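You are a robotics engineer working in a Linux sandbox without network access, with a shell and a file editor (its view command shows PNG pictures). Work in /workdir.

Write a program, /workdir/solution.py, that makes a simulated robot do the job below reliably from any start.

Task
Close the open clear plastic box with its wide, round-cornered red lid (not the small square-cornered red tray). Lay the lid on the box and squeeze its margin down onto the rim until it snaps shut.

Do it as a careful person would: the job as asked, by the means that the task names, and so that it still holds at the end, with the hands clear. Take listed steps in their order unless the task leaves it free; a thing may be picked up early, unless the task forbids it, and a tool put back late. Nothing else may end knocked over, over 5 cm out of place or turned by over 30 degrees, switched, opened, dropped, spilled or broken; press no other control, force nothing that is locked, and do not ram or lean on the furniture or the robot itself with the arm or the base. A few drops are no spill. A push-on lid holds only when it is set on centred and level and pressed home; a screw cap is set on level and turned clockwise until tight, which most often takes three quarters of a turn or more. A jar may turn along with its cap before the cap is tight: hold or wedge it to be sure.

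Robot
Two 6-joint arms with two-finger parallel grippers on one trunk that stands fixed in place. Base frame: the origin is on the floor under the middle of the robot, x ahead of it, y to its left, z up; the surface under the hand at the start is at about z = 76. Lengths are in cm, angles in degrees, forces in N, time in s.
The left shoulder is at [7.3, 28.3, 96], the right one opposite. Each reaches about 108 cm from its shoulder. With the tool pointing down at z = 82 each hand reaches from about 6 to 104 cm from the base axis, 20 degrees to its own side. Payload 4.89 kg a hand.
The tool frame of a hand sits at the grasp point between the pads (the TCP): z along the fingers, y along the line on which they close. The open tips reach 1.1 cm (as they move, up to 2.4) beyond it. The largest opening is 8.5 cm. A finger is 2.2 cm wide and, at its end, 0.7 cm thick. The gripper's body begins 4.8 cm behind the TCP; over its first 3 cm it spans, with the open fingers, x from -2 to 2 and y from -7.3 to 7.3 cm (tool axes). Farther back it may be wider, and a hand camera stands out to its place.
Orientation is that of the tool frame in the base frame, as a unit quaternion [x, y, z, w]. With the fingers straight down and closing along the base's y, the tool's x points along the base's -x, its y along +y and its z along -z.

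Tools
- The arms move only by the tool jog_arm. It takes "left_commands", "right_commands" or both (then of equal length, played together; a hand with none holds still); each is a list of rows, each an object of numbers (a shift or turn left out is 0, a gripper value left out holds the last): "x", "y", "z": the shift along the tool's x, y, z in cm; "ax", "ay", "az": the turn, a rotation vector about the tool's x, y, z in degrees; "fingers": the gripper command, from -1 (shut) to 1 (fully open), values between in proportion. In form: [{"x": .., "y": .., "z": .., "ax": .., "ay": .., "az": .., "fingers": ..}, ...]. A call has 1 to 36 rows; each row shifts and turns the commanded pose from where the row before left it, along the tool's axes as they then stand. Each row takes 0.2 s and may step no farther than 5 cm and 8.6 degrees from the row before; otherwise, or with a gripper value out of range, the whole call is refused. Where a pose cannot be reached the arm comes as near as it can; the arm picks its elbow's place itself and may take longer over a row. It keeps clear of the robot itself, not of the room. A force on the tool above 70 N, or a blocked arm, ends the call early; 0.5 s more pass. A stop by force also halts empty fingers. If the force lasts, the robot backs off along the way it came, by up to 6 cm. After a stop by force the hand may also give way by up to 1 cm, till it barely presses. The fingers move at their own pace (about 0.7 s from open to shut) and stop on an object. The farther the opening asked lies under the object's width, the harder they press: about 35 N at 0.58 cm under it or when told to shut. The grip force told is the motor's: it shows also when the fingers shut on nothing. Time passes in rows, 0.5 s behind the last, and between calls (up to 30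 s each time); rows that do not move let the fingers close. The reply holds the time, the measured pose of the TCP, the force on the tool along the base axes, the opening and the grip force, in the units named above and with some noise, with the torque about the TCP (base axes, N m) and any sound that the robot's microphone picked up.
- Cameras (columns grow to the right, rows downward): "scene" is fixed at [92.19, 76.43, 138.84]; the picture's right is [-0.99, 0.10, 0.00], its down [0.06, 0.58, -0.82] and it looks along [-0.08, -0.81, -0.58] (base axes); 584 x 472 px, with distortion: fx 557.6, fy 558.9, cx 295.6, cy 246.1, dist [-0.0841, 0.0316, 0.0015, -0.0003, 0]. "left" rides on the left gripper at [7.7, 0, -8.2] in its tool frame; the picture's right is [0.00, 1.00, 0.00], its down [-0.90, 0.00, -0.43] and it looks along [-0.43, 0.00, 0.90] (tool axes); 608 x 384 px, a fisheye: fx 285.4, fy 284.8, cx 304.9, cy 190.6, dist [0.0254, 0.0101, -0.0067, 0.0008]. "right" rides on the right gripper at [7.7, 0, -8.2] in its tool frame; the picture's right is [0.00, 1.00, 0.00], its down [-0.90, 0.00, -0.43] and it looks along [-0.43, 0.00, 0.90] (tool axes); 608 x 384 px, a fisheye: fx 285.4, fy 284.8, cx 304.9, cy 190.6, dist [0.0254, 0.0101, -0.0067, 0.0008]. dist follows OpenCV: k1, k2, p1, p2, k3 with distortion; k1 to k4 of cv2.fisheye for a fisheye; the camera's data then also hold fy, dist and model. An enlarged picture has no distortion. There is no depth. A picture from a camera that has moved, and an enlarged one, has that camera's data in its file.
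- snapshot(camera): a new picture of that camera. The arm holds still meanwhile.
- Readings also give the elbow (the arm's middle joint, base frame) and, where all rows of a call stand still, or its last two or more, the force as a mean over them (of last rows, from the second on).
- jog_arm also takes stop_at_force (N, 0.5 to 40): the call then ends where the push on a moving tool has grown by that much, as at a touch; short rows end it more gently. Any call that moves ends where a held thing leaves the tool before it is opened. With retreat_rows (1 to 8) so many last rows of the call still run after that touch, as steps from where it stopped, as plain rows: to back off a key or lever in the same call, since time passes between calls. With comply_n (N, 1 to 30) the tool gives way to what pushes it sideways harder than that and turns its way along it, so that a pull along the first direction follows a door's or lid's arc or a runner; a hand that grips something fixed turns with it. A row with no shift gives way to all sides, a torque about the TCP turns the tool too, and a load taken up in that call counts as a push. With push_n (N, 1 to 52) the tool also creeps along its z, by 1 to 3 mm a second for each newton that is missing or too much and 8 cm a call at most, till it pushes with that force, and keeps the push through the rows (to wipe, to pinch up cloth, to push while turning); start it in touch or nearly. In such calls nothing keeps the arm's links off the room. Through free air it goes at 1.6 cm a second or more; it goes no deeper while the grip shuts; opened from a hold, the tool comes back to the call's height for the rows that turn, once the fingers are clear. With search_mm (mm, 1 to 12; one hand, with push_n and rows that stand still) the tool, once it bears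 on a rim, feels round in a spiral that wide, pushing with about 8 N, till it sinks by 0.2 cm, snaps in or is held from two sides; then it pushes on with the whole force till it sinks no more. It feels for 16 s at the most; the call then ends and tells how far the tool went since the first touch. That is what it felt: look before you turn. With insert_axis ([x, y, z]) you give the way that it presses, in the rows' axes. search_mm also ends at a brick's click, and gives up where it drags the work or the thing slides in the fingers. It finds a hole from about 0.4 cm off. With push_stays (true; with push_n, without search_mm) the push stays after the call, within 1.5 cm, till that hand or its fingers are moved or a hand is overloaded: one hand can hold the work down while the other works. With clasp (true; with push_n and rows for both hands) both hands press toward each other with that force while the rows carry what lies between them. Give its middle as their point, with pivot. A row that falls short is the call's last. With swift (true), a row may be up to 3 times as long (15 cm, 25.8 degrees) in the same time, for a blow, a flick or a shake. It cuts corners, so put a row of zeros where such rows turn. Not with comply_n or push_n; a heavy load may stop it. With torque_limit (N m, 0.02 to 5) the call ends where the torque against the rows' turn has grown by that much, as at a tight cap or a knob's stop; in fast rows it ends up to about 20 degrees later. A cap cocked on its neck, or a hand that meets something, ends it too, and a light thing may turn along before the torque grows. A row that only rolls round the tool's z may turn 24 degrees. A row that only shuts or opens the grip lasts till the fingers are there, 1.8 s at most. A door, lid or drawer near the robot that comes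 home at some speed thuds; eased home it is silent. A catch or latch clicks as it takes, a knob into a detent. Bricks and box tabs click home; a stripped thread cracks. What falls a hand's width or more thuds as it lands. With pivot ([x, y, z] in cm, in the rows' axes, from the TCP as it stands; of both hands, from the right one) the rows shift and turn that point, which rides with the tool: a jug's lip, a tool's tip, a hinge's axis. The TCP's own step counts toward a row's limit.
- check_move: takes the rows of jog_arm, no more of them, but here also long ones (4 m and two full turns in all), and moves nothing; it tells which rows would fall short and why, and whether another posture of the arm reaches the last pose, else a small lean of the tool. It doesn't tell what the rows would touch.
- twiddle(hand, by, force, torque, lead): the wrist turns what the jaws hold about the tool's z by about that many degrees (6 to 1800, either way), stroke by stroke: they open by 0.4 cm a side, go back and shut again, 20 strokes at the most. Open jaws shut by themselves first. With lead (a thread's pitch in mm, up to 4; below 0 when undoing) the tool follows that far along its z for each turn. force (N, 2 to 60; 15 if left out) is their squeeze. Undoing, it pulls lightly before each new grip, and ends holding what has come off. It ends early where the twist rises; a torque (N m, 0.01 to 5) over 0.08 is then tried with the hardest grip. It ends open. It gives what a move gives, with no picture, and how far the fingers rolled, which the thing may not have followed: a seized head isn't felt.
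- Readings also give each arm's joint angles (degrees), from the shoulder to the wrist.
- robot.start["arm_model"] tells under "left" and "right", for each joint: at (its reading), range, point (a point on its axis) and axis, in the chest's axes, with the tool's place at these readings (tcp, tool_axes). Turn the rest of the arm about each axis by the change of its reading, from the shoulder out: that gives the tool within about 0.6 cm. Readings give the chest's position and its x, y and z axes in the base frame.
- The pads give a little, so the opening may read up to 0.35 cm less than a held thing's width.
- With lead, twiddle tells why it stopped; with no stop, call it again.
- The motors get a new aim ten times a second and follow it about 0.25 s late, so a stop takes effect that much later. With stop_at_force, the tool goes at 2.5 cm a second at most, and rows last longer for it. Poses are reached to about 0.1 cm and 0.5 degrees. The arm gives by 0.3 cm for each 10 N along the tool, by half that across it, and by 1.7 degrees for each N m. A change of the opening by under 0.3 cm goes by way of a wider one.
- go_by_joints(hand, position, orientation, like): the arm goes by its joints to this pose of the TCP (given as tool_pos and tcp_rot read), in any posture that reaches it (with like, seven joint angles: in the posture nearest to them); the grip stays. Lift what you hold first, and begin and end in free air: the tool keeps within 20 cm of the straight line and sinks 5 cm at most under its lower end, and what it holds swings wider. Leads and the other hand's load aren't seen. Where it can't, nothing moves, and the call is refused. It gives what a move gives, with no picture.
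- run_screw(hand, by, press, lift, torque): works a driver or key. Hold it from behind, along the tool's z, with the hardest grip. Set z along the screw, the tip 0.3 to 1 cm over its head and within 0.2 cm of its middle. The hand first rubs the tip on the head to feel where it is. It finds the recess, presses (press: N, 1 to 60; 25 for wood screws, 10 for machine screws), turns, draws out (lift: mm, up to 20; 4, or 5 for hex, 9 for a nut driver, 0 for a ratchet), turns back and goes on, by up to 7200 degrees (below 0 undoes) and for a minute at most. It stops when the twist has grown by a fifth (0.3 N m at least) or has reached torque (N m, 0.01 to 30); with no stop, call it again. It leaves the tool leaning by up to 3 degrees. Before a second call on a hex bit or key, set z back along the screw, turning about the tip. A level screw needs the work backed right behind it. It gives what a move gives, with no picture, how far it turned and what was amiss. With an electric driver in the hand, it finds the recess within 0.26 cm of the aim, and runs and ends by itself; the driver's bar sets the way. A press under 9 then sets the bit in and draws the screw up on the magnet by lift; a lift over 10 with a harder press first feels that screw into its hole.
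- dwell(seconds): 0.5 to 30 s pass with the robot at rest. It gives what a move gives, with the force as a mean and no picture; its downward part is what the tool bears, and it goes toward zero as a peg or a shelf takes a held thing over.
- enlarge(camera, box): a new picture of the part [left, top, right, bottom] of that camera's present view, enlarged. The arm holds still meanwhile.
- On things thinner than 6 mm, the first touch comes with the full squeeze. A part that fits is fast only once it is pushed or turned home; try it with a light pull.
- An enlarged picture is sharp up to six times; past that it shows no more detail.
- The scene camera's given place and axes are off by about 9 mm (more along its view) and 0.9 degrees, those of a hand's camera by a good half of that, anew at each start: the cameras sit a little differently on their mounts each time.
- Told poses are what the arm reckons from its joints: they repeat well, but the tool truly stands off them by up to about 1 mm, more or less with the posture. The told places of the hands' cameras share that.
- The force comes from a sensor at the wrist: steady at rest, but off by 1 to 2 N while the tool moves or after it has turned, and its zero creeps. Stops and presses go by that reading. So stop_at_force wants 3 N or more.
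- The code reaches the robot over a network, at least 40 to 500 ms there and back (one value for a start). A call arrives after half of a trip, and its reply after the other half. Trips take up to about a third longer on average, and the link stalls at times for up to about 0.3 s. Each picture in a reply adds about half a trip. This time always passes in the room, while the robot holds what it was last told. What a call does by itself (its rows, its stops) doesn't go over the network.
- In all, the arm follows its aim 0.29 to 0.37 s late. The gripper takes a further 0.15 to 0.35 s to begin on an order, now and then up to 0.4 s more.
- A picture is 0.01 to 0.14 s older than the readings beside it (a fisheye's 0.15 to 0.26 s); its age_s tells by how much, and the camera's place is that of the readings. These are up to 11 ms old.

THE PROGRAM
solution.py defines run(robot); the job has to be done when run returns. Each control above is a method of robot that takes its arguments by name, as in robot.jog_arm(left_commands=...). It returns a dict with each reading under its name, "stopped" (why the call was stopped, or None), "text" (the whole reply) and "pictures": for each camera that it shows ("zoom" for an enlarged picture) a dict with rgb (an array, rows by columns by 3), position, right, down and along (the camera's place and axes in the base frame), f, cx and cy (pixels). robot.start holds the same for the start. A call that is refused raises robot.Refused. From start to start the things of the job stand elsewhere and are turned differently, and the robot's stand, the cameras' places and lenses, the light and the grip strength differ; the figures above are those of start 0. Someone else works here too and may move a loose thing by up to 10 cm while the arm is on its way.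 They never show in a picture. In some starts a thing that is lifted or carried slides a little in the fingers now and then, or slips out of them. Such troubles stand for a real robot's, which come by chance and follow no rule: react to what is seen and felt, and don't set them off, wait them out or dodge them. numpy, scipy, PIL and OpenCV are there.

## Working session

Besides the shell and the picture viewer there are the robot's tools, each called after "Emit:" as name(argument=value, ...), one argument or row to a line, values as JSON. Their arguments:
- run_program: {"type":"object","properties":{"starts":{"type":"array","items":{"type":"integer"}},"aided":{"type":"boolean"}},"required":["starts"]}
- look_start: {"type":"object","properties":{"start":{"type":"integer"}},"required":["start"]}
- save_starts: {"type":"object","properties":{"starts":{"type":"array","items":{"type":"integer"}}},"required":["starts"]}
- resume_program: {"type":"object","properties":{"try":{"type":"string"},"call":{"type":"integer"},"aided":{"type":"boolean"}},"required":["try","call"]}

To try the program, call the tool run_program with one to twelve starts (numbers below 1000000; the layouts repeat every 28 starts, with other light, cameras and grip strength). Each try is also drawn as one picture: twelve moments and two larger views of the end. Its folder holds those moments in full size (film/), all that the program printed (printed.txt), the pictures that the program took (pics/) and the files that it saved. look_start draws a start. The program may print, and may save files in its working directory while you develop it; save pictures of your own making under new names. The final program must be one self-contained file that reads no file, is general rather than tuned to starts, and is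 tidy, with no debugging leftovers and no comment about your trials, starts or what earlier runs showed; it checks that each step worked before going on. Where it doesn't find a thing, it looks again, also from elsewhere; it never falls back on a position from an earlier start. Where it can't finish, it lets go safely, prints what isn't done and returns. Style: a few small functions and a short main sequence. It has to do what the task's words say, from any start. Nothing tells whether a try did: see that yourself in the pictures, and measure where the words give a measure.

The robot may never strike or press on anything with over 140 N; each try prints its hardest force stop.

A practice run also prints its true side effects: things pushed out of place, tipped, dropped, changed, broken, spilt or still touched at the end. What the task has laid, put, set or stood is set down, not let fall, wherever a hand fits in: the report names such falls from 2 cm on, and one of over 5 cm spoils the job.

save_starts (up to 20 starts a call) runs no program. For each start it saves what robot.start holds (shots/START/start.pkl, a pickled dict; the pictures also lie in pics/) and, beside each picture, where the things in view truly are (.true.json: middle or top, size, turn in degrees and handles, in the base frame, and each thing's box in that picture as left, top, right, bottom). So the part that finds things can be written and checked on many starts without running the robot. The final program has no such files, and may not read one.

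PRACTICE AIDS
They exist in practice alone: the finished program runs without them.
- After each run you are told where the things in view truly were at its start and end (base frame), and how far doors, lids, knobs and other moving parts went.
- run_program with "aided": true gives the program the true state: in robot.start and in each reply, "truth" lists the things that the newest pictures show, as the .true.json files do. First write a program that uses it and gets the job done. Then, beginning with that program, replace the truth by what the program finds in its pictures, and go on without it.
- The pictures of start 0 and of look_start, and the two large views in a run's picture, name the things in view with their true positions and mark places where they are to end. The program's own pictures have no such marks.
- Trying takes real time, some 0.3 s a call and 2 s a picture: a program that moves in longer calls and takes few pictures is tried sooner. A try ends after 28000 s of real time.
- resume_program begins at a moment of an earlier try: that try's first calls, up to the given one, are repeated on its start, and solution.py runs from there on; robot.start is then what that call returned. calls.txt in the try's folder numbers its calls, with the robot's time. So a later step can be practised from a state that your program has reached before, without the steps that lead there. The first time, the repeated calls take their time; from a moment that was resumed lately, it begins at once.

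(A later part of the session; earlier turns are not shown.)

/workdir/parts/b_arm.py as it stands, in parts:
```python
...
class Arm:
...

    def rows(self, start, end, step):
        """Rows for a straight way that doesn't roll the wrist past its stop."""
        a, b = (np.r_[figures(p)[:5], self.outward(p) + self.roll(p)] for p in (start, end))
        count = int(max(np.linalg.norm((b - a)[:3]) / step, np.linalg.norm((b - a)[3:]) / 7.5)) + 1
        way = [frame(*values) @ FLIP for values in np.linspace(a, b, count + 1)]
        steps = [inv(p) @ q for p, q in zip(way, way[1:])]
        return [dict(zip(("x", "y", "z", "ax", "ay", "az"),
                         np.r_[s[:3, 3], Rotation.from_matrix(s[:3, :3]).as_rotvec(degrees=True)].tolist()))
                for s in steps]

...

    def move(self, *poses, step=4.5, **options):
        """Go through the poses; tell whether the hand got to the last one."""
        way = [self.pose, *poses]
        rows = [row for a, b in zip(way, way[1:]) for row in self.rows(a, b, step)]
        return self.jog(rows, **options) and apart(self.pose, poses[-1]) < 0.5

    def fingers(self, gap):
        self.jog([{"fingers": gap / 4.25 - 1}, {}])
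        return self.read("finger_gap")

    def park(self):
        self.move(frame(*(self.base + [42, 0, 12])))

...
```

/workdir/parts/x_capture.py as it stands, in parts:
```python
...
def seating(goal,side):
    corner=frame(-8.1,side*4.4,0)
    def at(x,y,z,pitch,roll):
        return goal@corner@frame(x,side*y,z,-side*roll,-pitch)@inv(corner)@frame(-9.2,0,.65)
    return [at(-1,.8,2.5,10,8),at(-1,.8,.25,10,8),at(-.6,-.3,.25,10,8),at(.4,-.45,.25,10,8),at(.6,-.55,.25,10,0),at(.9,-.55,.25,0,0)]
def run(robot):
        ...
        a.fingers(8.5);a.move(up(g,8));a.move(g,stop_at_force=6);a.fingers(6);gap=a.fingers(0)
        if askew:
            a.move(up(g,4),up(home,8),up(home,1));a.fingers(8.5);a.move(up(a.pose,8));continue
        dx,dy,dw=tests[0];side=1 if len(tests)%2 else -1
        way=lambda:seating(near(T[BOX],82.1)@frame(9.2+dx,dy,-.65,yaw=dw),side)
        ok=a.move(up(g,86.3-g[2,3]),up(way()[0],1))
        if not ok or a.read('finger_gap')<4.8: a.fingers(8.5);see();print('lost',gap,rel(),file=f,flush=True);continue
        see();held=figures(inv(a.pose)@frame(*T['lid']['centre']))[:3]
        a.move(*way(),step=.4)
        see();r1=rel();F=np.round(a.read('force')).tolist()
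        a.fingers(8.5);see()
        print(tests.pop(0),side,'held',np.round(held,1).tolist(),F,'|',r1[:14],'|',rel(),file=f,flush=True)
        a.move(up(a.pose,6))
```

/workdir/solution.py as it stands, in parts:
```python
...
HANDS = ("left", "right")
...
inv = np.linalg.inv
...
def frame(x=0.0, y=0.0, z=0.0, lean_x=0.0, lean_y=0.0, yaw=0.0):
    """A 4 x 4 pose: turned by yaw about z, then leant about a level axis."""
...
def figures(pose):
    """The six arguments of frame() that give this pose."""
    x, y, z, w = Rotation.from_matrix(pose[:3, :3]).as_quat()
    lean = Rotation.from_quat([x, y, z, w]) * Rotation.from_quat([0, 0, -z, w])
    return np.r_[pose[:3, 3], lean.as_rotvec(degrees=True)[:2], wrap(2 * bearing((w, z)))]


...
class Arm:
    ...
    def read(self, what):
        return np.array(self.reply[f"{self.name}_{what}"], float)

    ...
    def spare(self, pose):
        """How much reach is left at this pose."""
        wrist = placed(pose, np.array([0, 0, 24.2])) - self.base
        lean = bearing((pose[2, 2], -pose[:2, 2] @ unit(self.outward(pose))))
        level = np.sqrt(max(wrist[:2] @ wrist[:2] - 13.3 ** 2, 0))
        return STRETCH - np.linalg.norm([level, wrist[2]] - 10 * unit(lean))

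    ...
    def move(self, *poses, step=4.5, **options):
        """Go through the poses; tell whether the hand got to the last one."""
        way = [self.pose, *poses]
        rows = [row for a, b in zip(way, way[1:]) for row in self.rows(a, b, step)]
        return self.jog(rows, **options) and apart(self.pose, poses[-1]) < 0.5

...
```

Emit:
run_program(
  starts=[4,5],
  aided=true,
)

```text
start 4: the program ran to its end; ended at 194 s after 91 calls; force stops 0; side effects: lot box was pushed out of place; picture: runs/028_start4/film.png
truly, at the start (base frame, cm): lidded plastic box middle [87.9, 15.6, 79.0], turned -168.0 degrees; brass hex nut middle [69.3, -36.8, 78.5], turned -133.0 degrees; M8 thread gauge middle [69.3, -36.8, 77.7], turned -133.0 degrees; flat digital scale tare button middle [79.1, -28.9, 77.9], slid to -0.0 (shut 0.0, open 0.2); M6 thread gauge middle [63.6, -42.4, 77.7], turned -136.0 degrees; flat digital scale middle [89.1, -31.1, 76.9], turned -135.0 degrees; bench sponge middle [80.6, -48.1, 77.6]; thin hex bolt middle [56.1, -50.0, 77.8], turned -135.0 degrees; lid middle [81.3, -7.8, 77.8], turned -135.0 degrees; marker pen middle [62.2, -55.2, 76.9], turned -127.0 degrees; beech bolt stand middle [53.7, -52.3, 77.2], turned -135.0 degrees; thick hex bolt middle [51.4, -54.7, 78.2], turned -135.0 degrees; glass cleaner bottle middle [89.1, -58.0, 87.2], turned -120.0 degrees
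truly, at the end (base frame, cm): lidded plastic box middle [95.5, 19.2, 79.0], turned -168.0 degrees; lid middle [95.2, 18.8, 83.0], turned -168.0 degrees; thick hex bolt middle [51.4, -54.7, 78.2], turned -135.0 degrees; beech bolt stand middle [53.7, -52.3, 77.2], turned -135.0 degrees; red reject tray middle [111.9, -0.4, 77.4], turned -135.0 degrees; M6 thread gauge middle [63.6, -42.4, 77.7], turned -136.0 degrees; green pass tray middle [117.3, 5.0, 77.4], turned -135.0 degrees; brass hex nut middle [69.3, -36.8, 78.5], turned -133.0 degrees; marker pen middle [62.2, -55.2, 76.9], turned -127.0 degrees; M8 thread gauge middle [69.3, -36.8, 77.7], turned -133.0 degrees; bench sponge middle [80.6, -48.1, 77.6]
truly, parts that move: flat digital scale tare button slides from 0 (shut) to 2 (open) mm: -0 at the start, -0 to -0 on the way, -0 at the end; top tool pedestal drawer slides from 0 (shut) to 455 (open) mm: 0 at the start, 0 to 0 on the way, 0 at the end

start 5: the program ran to its end; ended at 251 s after 113 calls; force stops 0; side effects: lot box was pushed out of place; picture: runs/028_start5/film.png
truly, at the start (base frame, cm): lidded plastic box middle [91.5, 19.4, 79.0], turned 166.0 degrees; lid middle [81.3, -7.8, 77.8], turned -135.0 degrees; brass hex nut middle [69.3, -36.8, 78.5], turned -133.0 degrees; M8 thread gauge middle [69.3, -36.8, 77.7], turned -133.0 degrees; flat digital scale tare button middle [79.1, -28.9, 77.9], slid to -0.0 (shut 0.0, open 0.2)
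truly, at the end (base frame, cm): lidded plastic box middle [101.4, 18.5, 79.0], turned 169.0 degrees; lid middle [101.3, 18.4, 82.9], turned 166.0 degrees; red reject tray middle [111.9, -0.4, 77.4], turned -135.0 degrees; green pass tray middle [117.3, 5.0, 77.4], turned -135.0 degrees; thick hex bolt middle [51.4, -54.7, 78.2], turned -135.0 degrees; beech bolt stand middle [53.7, -52.3, 77.2], turned -135.0 degrees; M6 thread gauge middle [63.6, -42.4, 77.7], turned -136.0 degrees; brass hex nut middle [69.3, -36.8, 78.5], turned -133.0 degrees; marker pen middle [62.2, -55.1, 76.9], turned -127.0 degrees; M8 thread gauge middle [69.3, -36.8, 77.7], turned -133.0 degrees; grey console cable middle [134.4, 16.3, 76.5]
truly, parts that move: flat digital scale tare button slides from 0 (shut) to 2 (open) mm: -0 at the start, -0 to -0 on the way, -0 at the end; top tool pedestal drawer slides from 0 (shut) to 455 (open) mm: 0 at the start, 0 to 0 on the way, 0 at the end
```

```bash
cd /workdir && tail -n 30 runs/028*/log.txt
```

```text
==> runs/028_start4/log.txt <==
(0, 0, 0) -1 held [9.1, 0.0, -0.6] [-1.0, 0.0, 0.0] | z 82.4 tilt 0  | z 82.1 tilt 0 rel 0.1 -0.0 0 box [88.5, 16.3] -168.0 0
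(0.3, 0, 0) 1 held [9.2, -0.0, -0.8] [0.0, -0.0, -0.0] | z 82.3 tilt 0  | z 82.1 tilt 0 rel 0.1 -0.0 0 box [89.7, 15.9] -168.0 0
(-0.3, 0, 0) -1 held [9.3, 0.1, -0.7] [1.0, -0.0, -0.0] | z 82.2 tilt 0  | z 82.1 tilt 0 rel 0.1 -0.0 0 box [90.2, 16.8] -167.0 0
(0, 0.3, 0) 1 held [9.2, -0.0, -0.7] [-0.0, -0.0, -0.0] | z 82.3 tilt 0  | z 82.1 tilt 0 rel 0.0 -0.0 0 box [91.1, 16.7] -167.0 0
(0, 0.3, 0) -1 held [9.2, -0.0, -0.6] [0.0, -0.0, -0.0] | z 82.4 tilt 0  | z 82.1 tilt 0 rel 0.0 -0.0 0 box [91.8, 17.8] -167.0 0
(0, 0, 2) 1 held [9.2, 0.0, -0.7] [0.0, -0.0, -0.0] | z 82.3 tilt 0  | z 82.1 tilt 0 rel 0.1 -0.0 0 box [92.8, 17.5] -165.0 0
(0, 0, 2) -1 held [9.3, -0.0, -1.1] [-3.0, -1.0, 11.0] | z 82.7 tilt 1  | z 82.1 tilt 0 rel 0.0 0.0 0 box [93.5, 18.3] -164.0 0
(-0.3, 0.3, -2) 1 held [9.2, 0.1, -0.7] [-0.0, -0.0, -0.0] | z 82.3 tilt 0  | z 82.1 tilt 0 rel -0.0 -0.0 -1 box [94.2, 18.3] -165.0 0
(-0.3, 0.3, -2) -1 held [9.3, 0.0, -0.8] [0.0, 0.0, 0.0] | z 82.3 tilt 1  | z 82.1 tilt 0 rel 0.0 0.0 0 box [94.7, 19.4] -167.0 0
(-0.5, 0, 0) 1 held [9.2, 0.1, -0.7] [0.0, -1.0, 4.0] | z 83.3 tilt 4  | z 83.0 tilt 10 rel -0.4 -0.3 0 box [95.5, 19.2] -168.0 0

==> runs/028_start5/log.txt <==
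lost 4.99 z 77.8 tilt 0 rel -3.1 -28.6 60 box [91.5, 19.4] 166.0 0
(0, 0, 0) -1 held [9.3, -0.0, -1.3] [-2.0, 0.0, 8.0] | z 82.9 tilt 0  | z 82.9 tilt 0 rel 0.1 0.0 1 box [92.7, 19.8] 165.0 0
(0.3, 0, 0) 1 held [9.2, -0.0, -0.6] [-0.0, 0.0, -0.0] | z 82.3 tilt 0  | z 82.1 tilt 0 rel 0.0 0.0 0 box [93.7, 19.0] 165.0 0
(-0.3, 0, 0) -1 held [9.2, 0.1, -0.7] [0.0, 0.0, -0.0] | z 82.4 tilt 1  | z 82.1 tilt 0 rel 0.0 0.0 0 box [94.5, 19.5] 165.0 0
(0, 0.3, 0) 1 held [9.3, -0.0, -0.7] [1.0, 0.0, -0.0] | z 82.3 tilt 0  | z 82.1 tilt 0 rel 0.0 0.0 0 box [95.4, 19.0] 165.0 0
(0, 0.3, 0) -1 held [9.2, -0.1, -0.7] [1.0, -0.0, 4.0] | z 83.2 tilt 5  | z 83.0 tilt 10 rel -0.6 0.4 -1 box [96.9, 19.2] 166.0 0
lost 4.99 z 77.8 tilt 0 rel -8.1 -29.5 53 box [96.9, 19.2] 166.0 0
(0, 0, 2) 1 held [9.2, 0.0, -0.6] [1.0, 1.0, -3.0] | z 82.4 tilt 0  | z 82.1 tilt 0 rel -0.1 -0.0 0 box [97.8, 18.4] 168.0 0
(0, 0, 2) -1 held [9.3, 0.0, -0.7] [-0.0, 0.0, -0.0] | z 82.4 tilt 1  | z 82.1 tilt 0 rel 0.0 0.0 0 box [98.9, 18.8] 170.0 0
(-0.3, 0.3, -2) 1 held [9.3, 0.0, -0.6] [-1.0, 1.0, 9.0] | z 82.9 tilt 0  | z 82.9 tilt 0 rel -0.1 -0.1 -2 box [99.8, 18.4] 170.0 0
(-0.3, 0.3, -2) -1 held [9.3, 0.2, -0.8] [-2.0, 0.0, 9.0] | z 83.0 tilt 1  | z 83.0 tilt 1 rel -0.0 0.1 3 box [100.9, 19.1] 166.0 0
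(-0.5, 0, 0) 1 held [9.2, 0.0, -1.0] [-1.0, 1.0, 10.0] | z 82.9 tilt 0  | z 82.9 tilt 0 rel -0.1 -0.1 -3 box [101.4, 18.5] 169.0 0
```

```bash
cd /workdir && python3 - <<'E'
s=open('/workdir/parts/x_capture.py').read()
a=s.index('    return [at(');b=s.index('def run')
s=s[:a]+"    return [at(-.8,.8,2.5,11,8),at(-.8,.8,.25,11,8),at(.45,.8,.25,11,8),at(.55,.8,.25,5,8),at(.6,-.45,.25,5,8),at(.8,-.6,.25,5,0),at(1.05,-.6,.25,0,0),at(1.05,-.6,-.6,0,0)]\n"+s[b:]
s=s.replace("a.move(*way(),step=.4)","w=way();t0=a.reply['time'];a.move(*w,step=.45,stop_at_force=5)").replace("F=np.round(a.read('force')).tolist()","F=(round(a.reply['time']-t0,1),(a.reply['stopped'] or '')[11:18],np.round(figures(inv(w[-2])@a.pose)[:5],1).tolist())")
open('/workdir/parts/x_capture.py','w').write(s)
E
cat parts/[a-w]_*.py parts/x_capture.py > solution.py
```

```text
(no output)
```

Emit:
run_program(
  starts=[4,5],
  aided=true,
)

```text
start 4: the program ran to its end; ended at 545 s after 200 calls; force stops 0; side effects: lot box was pushed out of place; picture: runs/029_start4/film.png
truly, at the start (base frame, cm): lidded plastic box middle [87.9, 15.6, 79.0], turned -168.0 degrees; brass hex nut middle [69.3, -36.8, 78.5], turned -133.0 degrees; M8 thread gauge middle [69.3, -36.8, 77.7], turned -133.0 degrees; flat digital scale tare button middle [79.1, -28.9, 77.9], slid to -0.0 (shut 0.0, open 0.2); M6 thread gauge middle [63.6, -42.4, 77.7], turned -136.0 degrees; flat digital scale middle [89.1, -31.1, 76.9], turned -135.0 degrees; bench sponge middle [80.6, -48.1, 77.6]; thin hex bolt middle [56.1, -50.0, 77.8], turned -135.0 degrees; lid middle [81.3, -7.8, 77.8], turned -135.0 degrees; marker pen middle [62.2, -55.2, 76.9], turned -127.0 degrees; beech bolt stand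 middle [53.7, -52.3, 77.2], turned -135.0 degrees; thick hex bolt middle [51.4, -54.7, 78.2], turned -135.0 degrees; glass cleaner bottle middle [89.1, -58.0, 87.2], turned -120.0 degrees
truly, at the end (base frame, cm): lidded plastic box middle [79.1, 105.5, 3.0], turned 33.0 degrees; flat digital scale tare button middle [79.1, -28.9, 77.9], slid to -0.0 (shut 0.0, open 0.2); brass hex nut middle [69.3, -36.8, 78.5], turned -133.0 degrees; flat digital scale middle [89.1, -31.1, 76.9], turned -135.0 degrees; M8 thread gauge middle [69.3, -36.8, 77.7], turned -133.0 degrees; M6 thread gauge middle [63.6, -42.4, 77.7], turned -136.0 degrees; thin hex bolt middle [56.1, -50.0, 77.8], turned -135.0 degrees; thick hex bolt middle [51.4, -54.7, 78.2], turned -135.0 degrees; beech bolt stand middle [53.7, -52.3, 77.2], turned -135.0 degrees; bench sponge middle [80.6, -48.1, 77.6]; marker pen middle [62.2, -55.2, 76.9], turned -127.0 degrees; red reject tray middle [111.9, -0.4, 77.4], turned -135.0 degrees
truly, parts that move: flat digital scale tare button slides from 0 (shut) to 2 (open) mm: -0 at the start, -0 to -0 on the way, -0 at the end; top tool pedestal drawer slides from 0 (shut) to 455 (open) mm: 0 at the start, 0 to 0 on the way, 0 at the end

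start 5: the program ran to its end; ended at 112 s after 50 calls; force stops 0; side effects: none; picture: runs/029_start5/film.png
truly, at the start (base frame, cm): lidded plastic box middle [91.5, 19.4, 79.0], turned 166.0 degrees; lid middle [81.3, -7.8, 77.8], turned -135.0 degrees; brass hex nut middle [69.3, -36.8, 78.5], turned -133.0 degrees; M8 thread gauge middle [69.3, -36.8, 77.7], turned -133.0 degrees; flat digital scale tare button middle [79.1, -28.9, 77.9], slid to -0.0 (shut 0.0, open 0.2)
truly, at the end (base frame, cm): lidded plastic box middle [94.6, 19.4, 79.0], turned 164.0 degrees; flat digital scale tare button middle [79.1, -28.9, 77.9], slid to -0.0 (shut 0.0, open 0.2); flat digital scale middle [89.1, -31.1, 76.9], turned -135.0 degrees; brass hex nut middle [69.3, -36.8, 78.5], turned -133.0 degrees; M8 thread gauge middle [69.3, -36.8, 77.7], turned -133.0 degrees; lid middle [79.3, 9.2, 76.8], turned -152.0 degrees; thin hex bolt middle [56.1, -50.0, 77.8], turned -135.0 degrees; M6 thread gauge middle [63.6, -42.4, 77.7], turned -136.0 degrees; thick hex bolt middle [51.4, -54.7, 78.2], turned -135.0 degrees; beech bolt stand middle [53.7, -52.3, 77.2], turned -135.0 degrees; bench sponge middle [80.6, -48.1, 77.6]; marker pen middle [62.2, -55.1, 76.9], turned -127.0 degrees; red reject tray middle [111.9, -0.4, 77.4], turned -135.0 degrees
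truly, parts that move: flat digital scale tare button slides from 0 (shut) to 2 (open) mm: -0 at the start, -0 to -0 on the way, -0 at the end; top tool pedestal drawer slides from 0 (shut) to 455 (open) mm: 0 at the start, 0 to 0 on the way, 0 at the end
```

```bash
cd /workdir && tail -n 30 runs/029*/log.txt | sed 's/box .*//; s/, /,/g'
```

```text
==> runs/029_start4/log.txt <==
lost 5.02 z 77.8 tilt 0 rel -8.9 -17.8 21 
(0,0,0) -1 held [9.2,0.1,-0.6] (4.5,'row 19 ',[-0.4,-0.2,0.2,4.4,-4.8]) | z 83.4 tilt 7  | z 83.1 tilt 10 rel -0.4 -0.1 1 
(0.3,0,0) 1 held [9.2,-0.0,-1.1] (4.9,'row 21 ',[-0.1,-0.0,-0.0,-0.3,-0.4]) | z 82.2 tilt 1  | z 82.1 tilt 0 rel -0.0 0.0 0 
(-0.3,0,0) -1 held [9.3,0.0,-1.2] (5.2,'row 21 ',[-0.0,0.0,-0.3,0.1,-0.7]) | z 82.2 tilt 1  | z 82.1 tilt 0 rel 0.0 -0.0 0 
(0,0.3,0) 1 held [9.2,-0.1,-0.8] (5.0,'row 21 ',[0.0,-0.0,-0.2,-0.2,-0.2]) | z 82.1 tilt 1  | z 82.1 tilt 0 rel 0.0 -0.0 0 
(0,0.3,0) -1 held [9.2,0.0,-0.8] (4.5,'row 19 ',[-0.4,-0.2,0.3,5.4,-4.9]) | z 83.3 tilt 7  | z 82.6 tilt 9 rel 0.0 -0.4 1 
(0,0,2) 1 held [8.2,-0.2,-5.9] (10.2,'',[0.1,0.0,-0.8,-0.2,-0.2]) | z 79.0 tilt 8  | z 77.8 tilt 0 rel -29.2 -74.7 -31 
(0,0,2) -1 held [9.1,0.0,-0.6] (5.7,'',[-0.0,0.1,-0.8,-0.1,-0.2]) | z 81.2 tilt 2  | z 81.2 tilt 2 rel 0.9 0.8 2 

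==> runs/029_start5/log.txt <==
lost 4.99 z 77.8 tilt 0 rel -3.4 -28.8 60 
lost 4.99 z 77.8 tilt 0 rel -3.0 -28.5 60 
(0,0,0) -1 held [9.2,0.1,-0.9] (5.1,'row 21 ',[0.1,0.1,-0.3,0.0,-0.2]) | z 82.1 tilt 0  | z 82.1 tilt 0 rel -0.0 0.0 0 
(0.3,0,0) 1 held [9.2,0.0,-1.1] (5.1,'row 21 ',[-0.0,0.1,-0.3,0.1,-0.9]) | z 82.2 tilt 1  | z 82.1 tilt 0 rel 0.0 0.0 0 
(-0.3,0,0) -1 held [9.3,-0.0,-0.7] (4.5,'row 19 ',[-0.4,-0.0,0.3,3.9,-5.0]) | z 83.4 tilt 6  | z 82.6 tilt 9 rel -0.0 -0.3 1 
```

```bash
cd /workdir
ls runs/029_start4/ runs/029_start4/film; sed -n 1,3p runs/029_start4/calls.txt | cut -c1-300; tail -12 runs/029_start5/calls.txt | cut -c1-220
```

```text
runs/029_start4/:
calls.txt
film
film.png
log.txt
pics
printed.txt
solution.py

runs/029_start4/film:
00_0s.png
01_25s.png
02_52s.png
03_83s.png
04_112s.png
05_149s.png
06_182s.png
07_232s.png
08_291s.png
09_366s.png
10_466s.png
11_545s.png
1 1.9 s jog_arm
2 3.1 s jog_arm
3 6.0 s jog_arm
39 88.0 s jog_arm
40 92.5 s jog_arm
41 94.1 s jog_arm
42 95.3 s jog_arm
43 96.5 s jog_arm
44 97.5 s jog_arm
45 101.4 s jog_arm
46 103.0 s jog_arm
47 105.2 s jog_arm
48 108.7 s jog_arm
49 110.6 s jog_arm
50 111.8 s jog_arm
```

View /workdir/runs/029_start5/film.png

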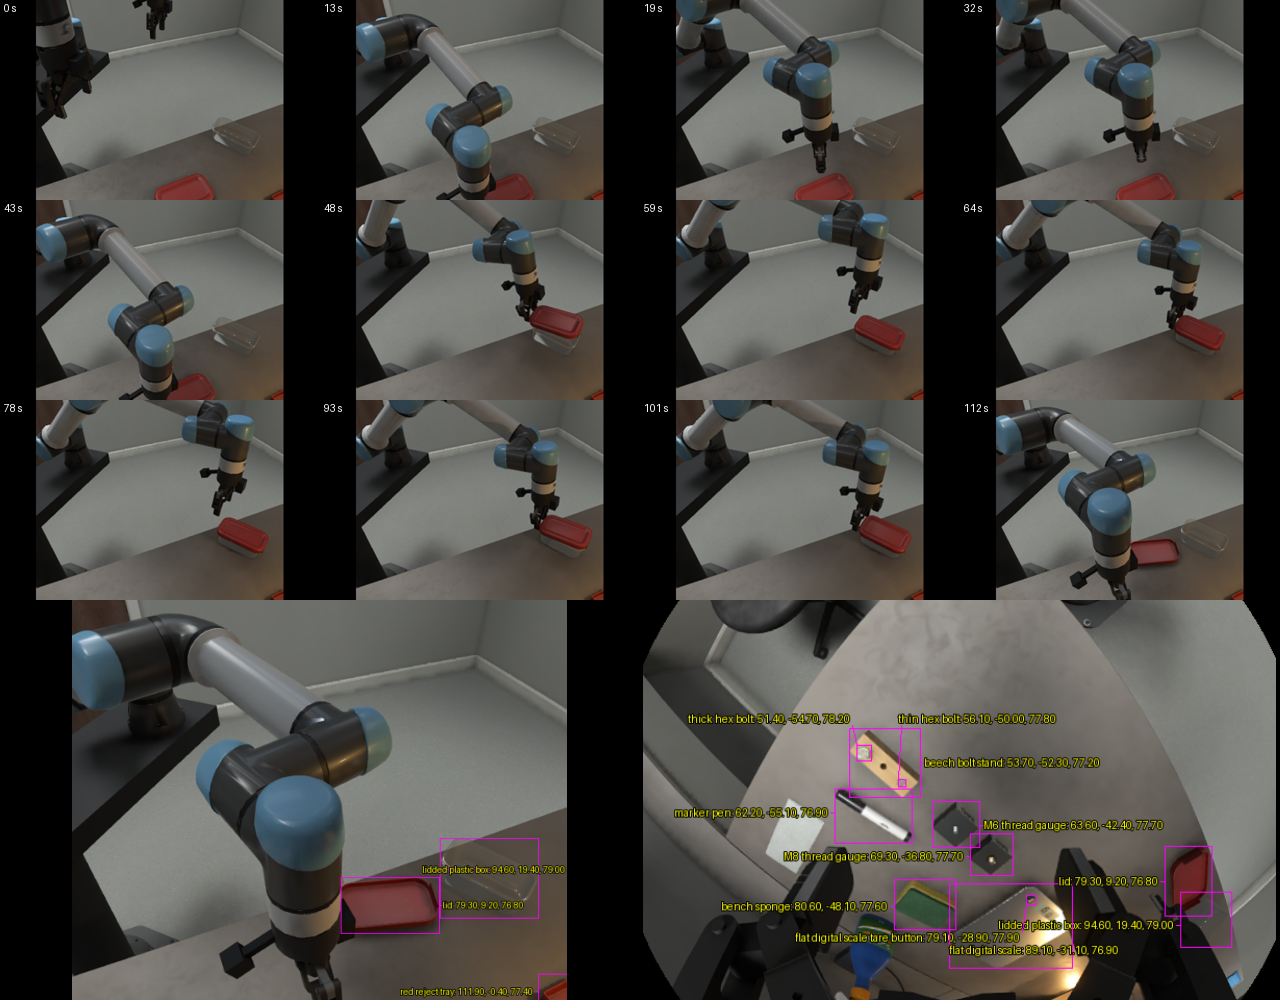

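```bash
cd /workdir && sed -i 's/def rows(self, start, end, step):/def rows(self, start, end, step, turn):/; s#np.linalg.norm((b - a)\[3:\]) / 7.5#np.linalg.norm((b - a)[3:]) / turn#; s/def move(self, \*poses, step=4.5, \*\*options)/def move(self, *poses, step=4.5, turn=7.5, **options)/; s/self.rows(a, b, step)/self.rows(a, b, step, turn)/' parts/b_arm.py && cat > parts/x_capture.py <<'E'
BOX='lidded plastic box'
VAR={
'A':[(-.8,.8,.25,10,8),(-.5,-.25,.25,10,8),(.45,-.35,.25,10,8),(.75,-.7,.25,10,0),(1.2,-.7,.25,0,0)],
'B':[(-.8,.8,.25,10,8),(.35,-.25,.25,10,8),(1.2,-.8,.25,0,0)],
'C':[(-.8,.8,.25,10,8),(.4,.6,.25,10,8),(.5,-.25,.25,7,8),(.8,-.7,.25,7,0),(1.2,-.7,.25,0,0)],
'D':[(-.8,.8,.25,14,8),(.35,-.25,.25,14,8),(.7,-.65,.25,14,0),(1.3,-.65,.25,0,0)]}
def seating(goal,side,v):
    corner=frame(-8.1,side*4.4,0)
    def at(x,y,z,pitch,roll):
        return goal@corner@frame(x,side*y,z,-side*roll,-pitch)@inv(corner)@frame(-9.2,0,.65)
    return [at(*w) for w in VAR[v]]
def run(robot):
    arms={h:Arm(robot,h) for h in HANDS};a=arms['left'];f=open('log.txt','w')
    arms['right'].park();rng=np.random.default_rng(int(robot.start['left_tool_pos'][0]*100))
    T={t['name']:t for t in robot.start['truth']}
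    def see():
        for t in a.reply['truth']: T[t['name']]=t
    def near(t,z):
        return max((frame(*t['centre'][:2],z,yaw=t['yaw']+k)@frame(-9.2,0,.65) for k in(0,180)),key=a.spare)
    def rel():
        b,l=T[BOX],T['lid'];e=figures(inv(near(b,0)@frame(9.2))@frame(*l['centre'],yaw=l['yaw']))
        return f"z {l['centre'][2]} tilt {l['tilt']} rel {e[0]:.1f} {e[1]:.1f} {(e[5]+90)%180-90:.0f}"
    up=lambda p,h: frame(z=h)@p
    home=near(T[BOX],82.3);desk=near(T['lid'],78.3);held=False;n=0
    for k in range(75):
        if n>=48: break
        if not held:
            a.fingers(7.5);see();g=near(T['lid'],T['lid']['centre'][2]);askew=T['lid']['tilt']>1
            if T['lid']['tilt']>15 or T[BOX]['tilt']>3: print('end',rel(),file=f);break
            a.move(up(a.pose,5),up(g,8),up(g,3));a.move(g,stop_at_force=6);a.fingers(6);gap=a.fingers(0)
            if askew:
                a.move(up(g,4),up(desk,8),up(desk,1));a.fingers(8.5);continue
            a.move(up(g,86.3-g[2,3]));held=True
        see();v='ABCD'[n%4];side=1 if n//4%2 else -1
        if n%4==0: e=np.clip(rng.normal(size=3),-1.8,1.8)*[.2,.2,1]
        way=seating(near(T[BOX],82.1)@frame(9.2+e[0],e[1],-.65,yaw=e[2]),side,v)
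        ok=a.move(up(way[0],2.5))
        if not ok or a.read('finger_gap')<4.8: held=False;see();print('lost',rel(),file=f,flush=True);continue
        see();hp=figures(inv(a.pose)@frame(*T['lid']['centre']))[:3]
        a.move(*way,up(way[-1],-.4),step=.45,turn=3,stop_at_force=5);st=(a.reply['stopped'] or '')[11:18]
        see();good=T['lid']['centre'][2]<82.4;n+=1
        print(v,'OK' if good else 'NO',side,np.round(e*[1,side,side],1).tolist(),np.round(hp,1).tolist(),st,np.round(figures(inv(way[-1])@a.pose)[3:5]).tolist(),rel(),file=f,flush=True)
        if good:
            a.move(home,step=.5)
            if np.abs(hp-[9.2,0,-.7]).max()>.2: held=False;continue
        if not a.move(up(a.pose,2.6)): held=False
E
cat parts/[a-w]_*.py parts/x_capture.py > solution.py
```

```text
(no output)
```

Emit:
run_program(
  starts=[30,32,33,23],
  aided=true,
)

```text
start 30: the program ran to its end; ended at 856 s after 457 calls; force stops 0; side effects: lot box was pushed out of place; picture: runs/030_start30/film.png
truly, at the start (base frame, cm): lidded plastic box middle [95.8, 31.2, 79.0], turned 42.0 degrees; brass hex nut middle [69.3, -29.7, 78.5], turned -133.0 degrees; lid middle [81.3, -0.7, 77.8], turned -135.0 degrees; M8 thread gauge middle [69.3, -29.7, 77.7], turned -133.0 degrees; flat digital scale tare button middle [79.1, -21.8, 77.9], slid to -0.0 (shut 0.0, open 0.2); M6 thread gauge middle [63.6, -35.3, 77.7], turned -136.0 degrees; thin hex bolt middle [56.1, -42.9, 77.8], turned -135.0 degrees
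truly, at the end (base frame, cm): lidded plastic box middle [106.5, 40.2, 79.0], turned 50.0 degrees; lid middle [104.9, 40.1, 83.0], turned -126.0 degrees; thick hex bolt middle [51.4, -47.6, 78.2], turned -135.0 degrees; thin hex bolt middle [56.1, -42.9, 77.8], turned -135.0 degrees; green pass tray middle [117.3, 12.1, 77.4], turned -135.0 degrees; beech bolt stand middle [53.7, -45.2, 77.2], turned -135.0 degrees; red reject tray middle [111.9, 6.7, 77.4], turned -135.0 degrees; marker pen middle [62.2, -48.1, 76.9], turned -127.0 degrees; M6 thread gauge middle [63.6, -35.3, 77.7], turned -136.0 degrees; brass hex nut middle [69.3, -29.7, 78.5], turned -133.0 degrees; M8 thread gauge middle [69.3, -29.7, 77.7], turned -133.0 degrees; small orange block middle [115.5, -4.9, 83.3], turned -107.0 degrees; white lens cloth middle [68.0, -64.9, 76.1], its own corners [[64.2, -57.4, 76.1], [64.3, -57.6, 76.2], [76.0, -66.8, 76.2], [75.9, -66.6, 76.1]], 54% lying open; bench sponge middle [80.6, -41.0, 77.6]
truly, parts that move: flat digital scale tare button slides from 0 (shut) to 2 (open) mm: -0 at the start, -0 to -0 on the way, -0 at the end; top tool pedestal drawer slides from 0 (shut) to 455 (open) mm: 0 at the start, 0 to 0 on the way, 0 at the end; glass cleaner bottle trigger turns from 0 (shut) to 20 (open) degrees: -0 at the start, -0 to -0 on the way, -0 at the end

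start 32: the program ran to its end; ended at 756 s after 442 calls; force stops 0; side effects: lot box was pushed out of place; picture: runs/030_start32/film.png
truly, at the start (base frame, cm): lidded plastic box middle [87.9, 15.6, 79.0], turned -168.0 degrees; brass hex nut middle [69.3, -36.8, 78.5], turned -133.0 degrees; M8 thread gauge middle [69.3, -36.8, 77.7], turned -133.0 degrees; flat digital scale tare button middle [79.1, -28.9, 77.9], slid to -0.0 (shut 0.0, open 0.2); M6 thread gauge middle [63.6, -42.4, 77.7], turned -136.0 degrees; lid middle [81.3, -7.8, 77.8], turned -135.0 degrees; thin hex bolt middle [56.1, -50.0, 77.8], turned -135.0 degrees; flat digital scale middle [89.1, -31.1, 76.9], turned -135.0 degrees
truly, at the end (base frame, cm): lidded plastic box middle [106.5, 18.1, 79.0], turned -171.0 degrees; lid middle [105.2, 18.7, 83.0], turned -169.0 degrees; red reject tray middle [111.9, -0.4, 77.4], turned -135.0 degrees; green pass tray middle [117.3, 5.0, 77.4], turned -135.0 degrees; thick hex bolt middle [51.4, -54.7, 78.2], turned -135.0 degrees; beech bolt stand middle [53.7, -52.3, 77.2], turned -135.0 degrees; M6 thread gauge middle [63.6, -42.4, 77.7], turned -136.0 degrees; marker pen middle [62.2, -55.2, 76.9], turned -127.0 degrees; brass hex nut middle [69.3, -36.8, 78.5], turned -133.0 degrees; M8 thread gauge middle [69.3, -36.8, 77.7], turned -133.0 degrees; blue goods tray middle [131.5, 26.9, 77.1], turned -135.0 degrees; long hex bolt middle [131.9, 2.5, 82.5], turned -39.0 degrees; grey console cable middle [134.4, 16.3, 76.5]; long hex bolt middle [135.8, 28.3, 76.9], turned -35.0 degrees; bench sponge middle [80.6, -48.1, 77.6]
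truly, parts that move: flat digital scale tare button slides from 0 (shut) to 2 (open) mm: -0 at the start, -0 to -0 on the way, -0 at the end; top tool pedestal drawer slides from 0 (shut) to 455 (open) mm: 0 at the start, 0 to 0 on the way, 0 at the end

start 33: the program ran to its end; ended at 534 s after 222 calls; force stops 0; side effects: lot box/cap is still touched; picture: runs/030_start33/film.png
truly, at the start (base frame, cm): lidded plastic box middle [91.5, 19.4, 79.0], turned 166.0 degrees; flat digital scale tare button middle [79.1, -28.9, 77.9], slid to -0.0 (shut 0.0, open 0.2); lid middle [81.3, -7.8, 77.8], turned -135.0 degrees; brass hex nut middle [69.3, -36.8, 78.5], turned -133.0 degrees; M8 thread gauge middle [69.3, -36.8, 77.7], turned -133.0 degrees; M6 thread gauge middle [63.6, -42.4, 77.7], turned -136.0 degrees; flat digital scale middle [89.1, -31.1, 76.9], turned -135.0 degrees; thin hex bolt middle [56.1, -50.0, 77.8], turned -135.0 degrees; bench sponge middle [80.6, -48.1, 77.6]
truly, at the end (base frame, cm): lidded plastic box middle [91.4, 19.4, 79.0], turned 166.0 degrees; lid middle [91.4, 19.4, 84.8], turned 166.0 degrees; thick hex bolt middle [51.4, -54.7, 78.2], turned -135.0 degrees; beech bolt stand middle [53.7, -52.3, 77.2], turned -135.0 degrees; M6 thread gauge middle [63.6, -42.4, 77.7], turned -136.0 degrees; brass hex nut middle [69.3, -36.8, 78.5], turned -133.0 degrees; marker pen middle [62.2, -55.2, 76.9], turned -127.0 degrees; red reject tray middle [111.9, -0.4, 77.4], turned -135.0 degrees; M8 thread gauge middle [69.3, -36.8, 77.7], turned -133.0 degrees; green pass tray middle [117.3, 5.0, 77.4], turned -135.0 degrees; bench sponge middle [80.6, -48.1, 77.6]
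truly, parts that move: flat digital scale tare button slides from 0 (shut) to 2 (open) mm: -0 at the start, -0 to -0 on the way, -0 at the end; top tool pedestal drawer slides from 0 (shut) to 455 (open) mm: 0 at the start, 0 to 0 on the way, 0 at the end; glass cleaner bottle trigger turns from 0 (shut) to 20 (open) degrees: -0 at the start, -0 to -0 on the way, -0 at the end

start 23: the program ran to its end; ended at 734 s after 472 calls; force stops 0; side effects: lot box was pushed out of place; picture: runs/030_start23/film.png
truly, at the start (base frame, cm): lidded plastic box middle [91.6, 9.9, 79.0], turned 130.0 degrees; brass hex nut middle [69.3, -36.8, 78.5], turned -133.0 degrees; M8 thread gauge middle [69.3, -36.8, 77.7], turned -133.0 degrees; M6 thread gauge middle [63.6, -42.4, 77.7], turned -136.0 degrees; flat digital scale tare button middle [79.1, -28.9, 77.9], slid to -0.0 (shut 0.0, open 0.2); lid middle [81.3, -7.8, 77.8], turned -135.0 degrees; thin hex bolt middle [56.1, -50.0, 77.8], turned -135.0 degrees; beech bolt stand middle [53.7, -52.3, 77.2], turned -135.0 degrees
truly, at the end (base frame, cm): lidded plastic box middle [100.3, 1.7, 79.0], turned 131.0 degrees; lid middle [99.5, 1.9, 83.0], turned 134.0 degrees; red reject tray middle [112.9, -0.9, 77.4], turned -134.0 degrees; green pass tray middle [117.4, 5.1, 77.4], turned -134.0 degrees; thin hex bolt middle [56.1, -50.0, 77.8], turned -135.0 degrees; thick hex bolt middle [51.4, -54.7, 78.2], turned -135.0 degrees; small orange block middle [115.5, -12.0, 83.3], turned -107.0 degrees; beech bolt stand middle [53.7, -52.3, 77.2], turned -135.0 degrees; M6 thread gauge middle [63.6, -42.4, 77.7], turned -136.0 degrees; marker pen middle [62.2, -55.2, 76.9], turned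 -127.0 degrees; brass hex nut middle [69.3, -36.8, 78.5], turned -133.0 degrees; M8 thread gauge middle [69.3, -36.8, 77.7], turned -133.0 degrees; flat digital scale tare button middle [79.1, -28.9, 77.9], slid to -0.0 (shut 0.0, open 0.2); flat digital scale middle [89.1, -31.1, 76.9], turned -135.0 degrees
truly, parts that move: flat digital scale tare button slides from 0 (shut) to 2 (open) mm: -0 at the start, -0 to -0 on the way, -0 at the end; top tool pedestal drawer slides from 0 (shut) to 455 (open) mm: 0 at the start, 0 to 0 on the way, 0 at the end; glass cleaner bottle trigger turns from 0 (shut) to 20 (open) degrees: -0 at the start, -0 to -0 on the way, -0 at the end
```

```bash
cd /workdir && cat runs/030*/log.txt | cut -c1-4 | sort | uniq -c; for f in runs/030*/log.txt; do echo $f $(wc -l < $f); grep -v OK $f | sed 's/, /,/g' | head -14; done
```

```text
     12 A NO
     18 A OK
     17 B NO
     12 B OK
     15 C NO
     13 C OK
     15 D NO
     13 D OK
      2 lost
runs/030_start23/log.txt 18
B NO 1 [0.3,0.4,-0.1] [9.3,-0.0,-0.6] row 15  [-3.0,-4.0] z 83.2 tilt 5 rel -0.2 0.1 -1
D NO 1 [0.3,0.4,-0.1] [9.3,-0.1,-0.7] row 14  [-2.0,-14.0] z 84.7 tilt 14 rel -0.7 0.3 -1
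B NO -1 [-0.2,-0.4,0.8] [9.3,-0.1,-0.7] row 13  [6.0,-8.0] z 83.9 tilt 10 rel -0.6 -0.1 0
C NO -1 [-0.2,-0.4,0.8] [9.3,-0.0,-0.7] row 18  [0.0,-0.0] z 83.1 tilt 6 rel -0.2 0.2 3
D NO -1 [-0.2,-0.4,0.8] [9.1,-0.0,0.1] row 19  [0.0,-2.0] z 83.6 tilt 8 rel -0.4 0.3 3
A NO 1 [0.1,0.4,1.1] [9.2,-0.0,0.1]  [0.0,-0.0] z 82.8 tilt 6 rel -0.1 -0.0 -1
B NO 1 [0.1,0.4,1.1] [9.1,-0.0,0.1] row 16  [-2.0,-3.0] z 83.9 tilt 8 rel -0.3 -0.0 -1
C NO 1 [0.1,0.4,1.1] [9.1,0.0,0.1] row 16  [-1.0,-7.0] z 84.5 tilt 12 rel -0.4 0.1 0
D NO 1 [0.1,0.4,1.1] [9.1,-0.0,0.2] row 14  [-2.0,-15.0] z 85.5 tilt 20 rel -0.9 0.3 -1
A NO -1 [0.3,0.2,-1.2] [9.1,-0.1,0.1]  [0.0,-2.0] z 83.0 tilt 7 rel -0.4 0.1 1
B NO -1 [0.3,0.2,-1.2] [9.2,-0.0,0.1] row 15  [3.0,-4.0] z 83.8 tilt 10 rel -0.4 0.1 3
runs/030_start30/log.txt 25
A NO 1 [-0.1,-0.0,0.3] [9.2,-0.1,-0.7] row 17  [-1.0,-10.0] z 83.7 tilt 10 rel -0.6 -0.2 -3
C NO -1 [0.2,0.2,-0.5] [9.1,-0.2,-0.5] row 15  [2.0,-7.0] z 83.7 tilt 7 rel -0.3 -0.2 0
C NO 1 [0.0,-0.3,-0.0] [9.3,0.1,-0.7]  [0.0,0.0] z 82.6 tilt 5 rel -0.2 0.1 -1
D NO 1 [0.0,-0.3,-0.0] [9.1,-0.1,-0.0] row 19  [-0.0,-0.0] z 83.6 tilt 8 rel -0.4 -0.3 -4
A NO -1 [0.2,-0.3,0.6] [9.1,-0.1,0.4]  [-0.0,-0.0] z 83.1 tilt 8 rel -0.3 0.1 2
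B NO -1 [0.2,-0.3,0.6] [9.0,-0.0,0.5]  [-0.0,-0.0] z 83.1 tilt 8 rel -0.3 0.1 2
C NO -1 [0.2,-0.3,0.6] [9.1,-0.1,0.5]  [0.0,-1.0] z 83.2 tilt 9 rel -0.4 0.2 3
D NO -1 [0.2,-0.3,0.6] [9.1,-0.0,0.5] row 19  [0.0,-0.0] z 84.0 tilt 12 rel -0.5 0.2 4
A NO 1 [-0.2,-0.1,-0.6] [8.9,-0.0,0.9]  [0.0,-0.0] z 83.3 tilt 9 rel -0.4 -0.2 -3
B NO 1 [-0.2,-0.1,-0.6] [9.0,-0.1,0.6] row 16  [-0.0,-1.0] z 83.7 tilt 10 rel -0.5 -0.2 -4
C NO 1 [-0.2,-0.1,-0.6] [9.0,-0.1,0.7] row 18  [-0.0,-3.0] z 83.9 tilt 12 rel -0.6 -0.3 -4
D NO 1 [-0.2,-0.1,-0.6] [9.1,-0.2,-0.1]  [-0.0,-9.0] z 84.1 tilt 13 rel -0.6 -0.1 -4
lost z 86.8 tilt 13 rel -0.7 0.1 -4
runs/030_start32/log.txt 26
A NO 1 [-0.2,0.2,0.5] [9.3,-0.0,-0.7] row 20  [1.0,-4.0] z 83.5 tilt 7 rel -0.5 -0.2 0
B NO 1 [-0.2,0.2,0.5] [9.2,-0.1,-0.2]  [-0.0,0.0] z 82.4 tilt 3 rel 0.0 0.0 0
C NO 1 [-0.2,0.2,0.5] [9.1,-0.0,-0.3]  [-0.0,0.0] z 82.4 tilt 3 rel 0.0 0.0 -1
D NO 1 [-0.2,0.2,0.5] [9.2,-0.0,-0.2]  [0.0,-0.0] z 82.4 tilt 3 rel -0.1 0.0 -1
C NO -1 [0.0,-0.2,-1.3] [9.3,-0.0,-0.6]  [-0.0,0.0] z 82.6 tilt 5 rel -0.1 0.0 0
D NO -1 [0.0,-0.2,-1.3] [9.2,-0.1,0.2] row 19  [0.0,-0.0] z 83.4 tilt 6 rel -0.3 0.3 3
A NO 1 [-0.4,-0.2,-1.8] [9.1,-0.1,0.3] row 20  [-0.0,-0.0] z 83.5 tilt 7 rel -0.3 -0.3 -5
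B NO 1 [-0.4,-0.2,-1.8] [9.1,-0.1,0.3]  [0.0,-0.0] z 83.0 tilt 6 rel -0.3 -0.1 -1
C NO 1 [-0.4,-0.2,-1.8] [9.1,-0.1,0.4] row 15  [-3.0,-7.0] z 84.8 tilt 14 rel -0.7 -0.3 -2
D NO 1 [-0.4,-0.2,-1.8] [9.1,-0.1,0.3] row 19  [-1.0,-0.0] z 83.5 tilt 7 rel -0.3 -0.3 -5
A NO -1 [-0.0,0.3,1.2] [9.1,-0.0,0.5]  [-0.0,0.0] z 82.9 tilt 6 rel -0.2 0.1 1
B NO -1 [-0.0,0.3,1.2] [9.1,-0.1,0.4]  [0.0,-0.0] z 83.0 tilt 7 rel -0.1 0.1 1
C NO -1 [-0.0,0.3,1.2] [9.1,-0.1,0.4]  [0.0,0.0] z 83.0 tilt 7 rel -0.2 0.0 1
D NO -1 [-0.0,0.3,1.2] [9.1,-0.0,0.5]  [-0.0,-0.0] z 83.0 tilt 7 rel -0.1 0.0 1
runs/030_start33/log.txt 48
A NO -1 [-0.1,-0.1,0.9] [9.2,0.0,-0.6] row 20  [0.0,-2.0] z 83.5 tilt 6 rel -0.4 0.3 0
B NO -1 [-0.1,-0.1,0.9] [9.1,0.0,-0.0]  [0.0,0.0] z 82.5 tilt 4 rel -0.1 -0.0 1
C NO -1 [-0.1,-0.1,0.9] [9.2,-0.0,0.0]  [-0.0,0.0] z 82.6 tilt 4 rel -0.1 0.1 0
D NO -1 [-0.1,-0.1,0.9] [9.2,0.0,-0.0] row 19  [0.0,-3.0] z 83.5 tilt 7 rel -0.3 0.2 3
A NO 1 [0.1,0.4,-1.6] [9.2,-0.0,0.0]  [0.0,-0.0] z 82.6 tilt 4 rel 0.0 0.0 0
B NO 1 [0.1,0.4,-1.6] [9.2,0.1,-0.0] row 16  [-2.0,-3.0] z 83.7 tilt 7 rel -0.3 -0.0 -1
C NO 1 [0.1,0.4,-1.6] [9.2,-0.0,0.0] row 15  [-3.0,-7.0] z 83.8 tilt 8 rel -0.3 0.1 0
D NO 1 [0.1,0.4,-1.6] [9.2,0.0,-0.5] row 14  [-4.0,-14.0] z 84.6 tilt 15 rel -0.7 0.2 -2
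B NO -1 [0.2,0.1,0.5] [9.3,0.0,-0.6] row 16  [2.0,-2.0] z 82.9 tilt 2 rel -0.1 -0.1 1
B NO 1 [-0.1,0.4,-1.4] [9.2,0.1,-0.6] row 16  [-2.0,-2.0] z 83.1 tilt 2 rel 0.0 0.0 -2
C NO 1 [-0.1,0.4,-1.4] [9.3,0.0,-0.7] row 15  [-3.0,-8.0] z 83.8 tilt 8 rel -0.1 -0.0 -1
D NO 1 [-0.1,0.4,-1.4] [9.3,0.0,-1.0] row 15  [-2.0,-14.0] z 84.3 tilt 11 rel -0.4 0.1 -1
B NO 1 [0.3,-0.1,-0.6] [9.2,0.1,-0.6] row 15  [-4.0,-5.0] z 82.8 tilt 4 rel -0.0 0.1 0
B NO -1 [0.4,-0.1,-1.6] [9.2,-0.1,-0.7] row 16  [3.0,-4.0] z 83.3 tilt 5 rel -0.2 -0.1 1
```

```bash
cd /workdir && cat > st.py <<'E'
import glob,re,sys,collections
C=collections.defaultdict(list)
for f in glob.glob(f'runs/{sys.argv[1]}*/log.txt'):
    for l in open(f):
        if l[2:4] in('OK','NO'):
            e,h=[eval(x) for x in re.findall(r'\[.*?\]',l)[:2]]
            if h[2]<-.5: C[l[0]].append((l[2:4],e,h[1]))
for v,r in sorted(C.items()):
    print(v,sum(a=='OK' for a,*_ in r),len(r),'fails',[tuple(e) for a,e,_ in r if a=='NO'])
E
python3 st.py 030; python3 -c "import mujoco" 2>&1 | tail -1
```

```text
A 14 17 fails [(-0.1, -0.0, 0.3), (-0.1, -0.1, 0.9), (-0.2, 0.2, 0.5)]
B 10 17 fails [(0.2, 0.1, 0.5), (-0.1, 0.4, -1.4), (0.3, -0.1, -0.6), (0.4, -0.1, -1.6), (0.3, 0.4, 1.8), (0.3, 0.4, -0.1), (-0.2, -0.4, 0.8)]
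C 13 18 fails [(0.0, -0.3, -0.0), (-0.1, 0.4, -1.4), (0.3, 0.4, 1.8), (0.0, -0.2, -1.3), (-0.2, -0.4, 0.8)]
D 12 15 fails [(-0.1, 0.4, -1.4), (0.3, 0.4, 1.8), (0.3, 0.4, -0.1)]
```

```bash
cd /workdir && cp parts/x_capture.py parts/x_var.py && cat > parts/x_nudge.py <<'E'
BOX='lidded plastic box'
def run(robot):
    arms={h:Arm(robot,h) for h in HANDS};a=arms['left'];f=open('log.txt','w')
    arms['right'].park();rng=np.random.default_rng(int(robot.start['left_tool_pos'][0]*100))
    T={t['name']:t for t in robot.start['truth']}
    def see():
        for t in a.reply['truth']: T[t['name']]=t
    def near(t,z):
        return max((frame(*t['centre'][:2],z,yaw=t['yaw']+k)@frame(-9.2,0,.65) for k in(0,180)),key=a.spare)
    def rel():
        see();b,l=T[BOX],T['lid'];e=figures(inv(near(b,0)@frame(9.2))@frame(*l['centre'],yaw=l['yaw']))
        return f"{l['centre'][2]} t{l['tilt']} {e[0]:.1f} {e[1]:.1f} {(e[5]+90)%180-90:.0f}"
    up=lambda p,h: frame(z=h)@p
    home=near(T[BOX],82.3);desk=near(T['lid'],78.3);n=0
    for k in range(16):
        if n>=10: break
        a.fingers(7.5);see();g=near(T['lid'],T['lid']['centre'][2]);askew=T['lid']['tilt']>1 or T['lid']['centre'][2]>82.3
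        if T['lid']['tilt']>15 or T[BOX]['tilt']>3 or a.spare(g)<-1: print('end',rel(),file=f);break
        a.move(up(a.pose,5),up(g,8),up(g,3));a.move(g,stop_at_force=6);a.fingers(6);gap=a.fingers(0)
        if askew:
            a.move(up(g,4),up(desk,8),up(desk,1));a.fingers(8.5);continue
        if g[2,3]>81: a.move(home,step=.5)
        e=np.clip(rng.normal(size=3),-1.8,1.8)*[.15,.15,1];side=1 if n%2 else -1
        see();goal=near(T[BOX],82.1)@frame(9.2+e[0],e[1],-.65,yaw=e[2]);corner=frame(-8.1,side*4.4,0)
        w=goal@corner@frame(-.5,side*.5,.3,-side*7,-7)@inv(corner)@frame(-9.2,0,.65)
        ok=a.move(up(a.pose,86.3-g[2,3]),up(w,2.5)) and a.move(w,stop_at_force=5)
        if not ok or a.read('finger_gap')<4.8: print('lost',rel(),file=f,flush=True);continue
        n+=1;a.fingers(7.5);out=[rel()]
        a.move(goal@frame(-11.3,0,1.2));a.fingers(0)
        at=lambda x,y,z:goal@frame(x,side*y,z)
        a.move(at(-9.1,0,1.2),step=.3);out.append(rel())
        a.move(at(-10.5,0,1.2),at(-10.5,0,6),at(0,7.5,6),at(0,7.5,1.6));a.move(at(0,5.1,1.6),step=.3);out.append(rel())
        a.move(at(0,7,1.6),at(0,7,6),at(-10.5,-.5,6),at(-10.5,-.5,1.2));a.move(at(-8.6,-.5,1.2),step=.3);out.append(rel())
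        a.move(at(-11,0,5))
        print(side,' | '.join(out),file=f,flush=True)
E
cat parts/[a-w]_*.py parts/x_nudge.py > solution.py
```

```text
(no output)
```

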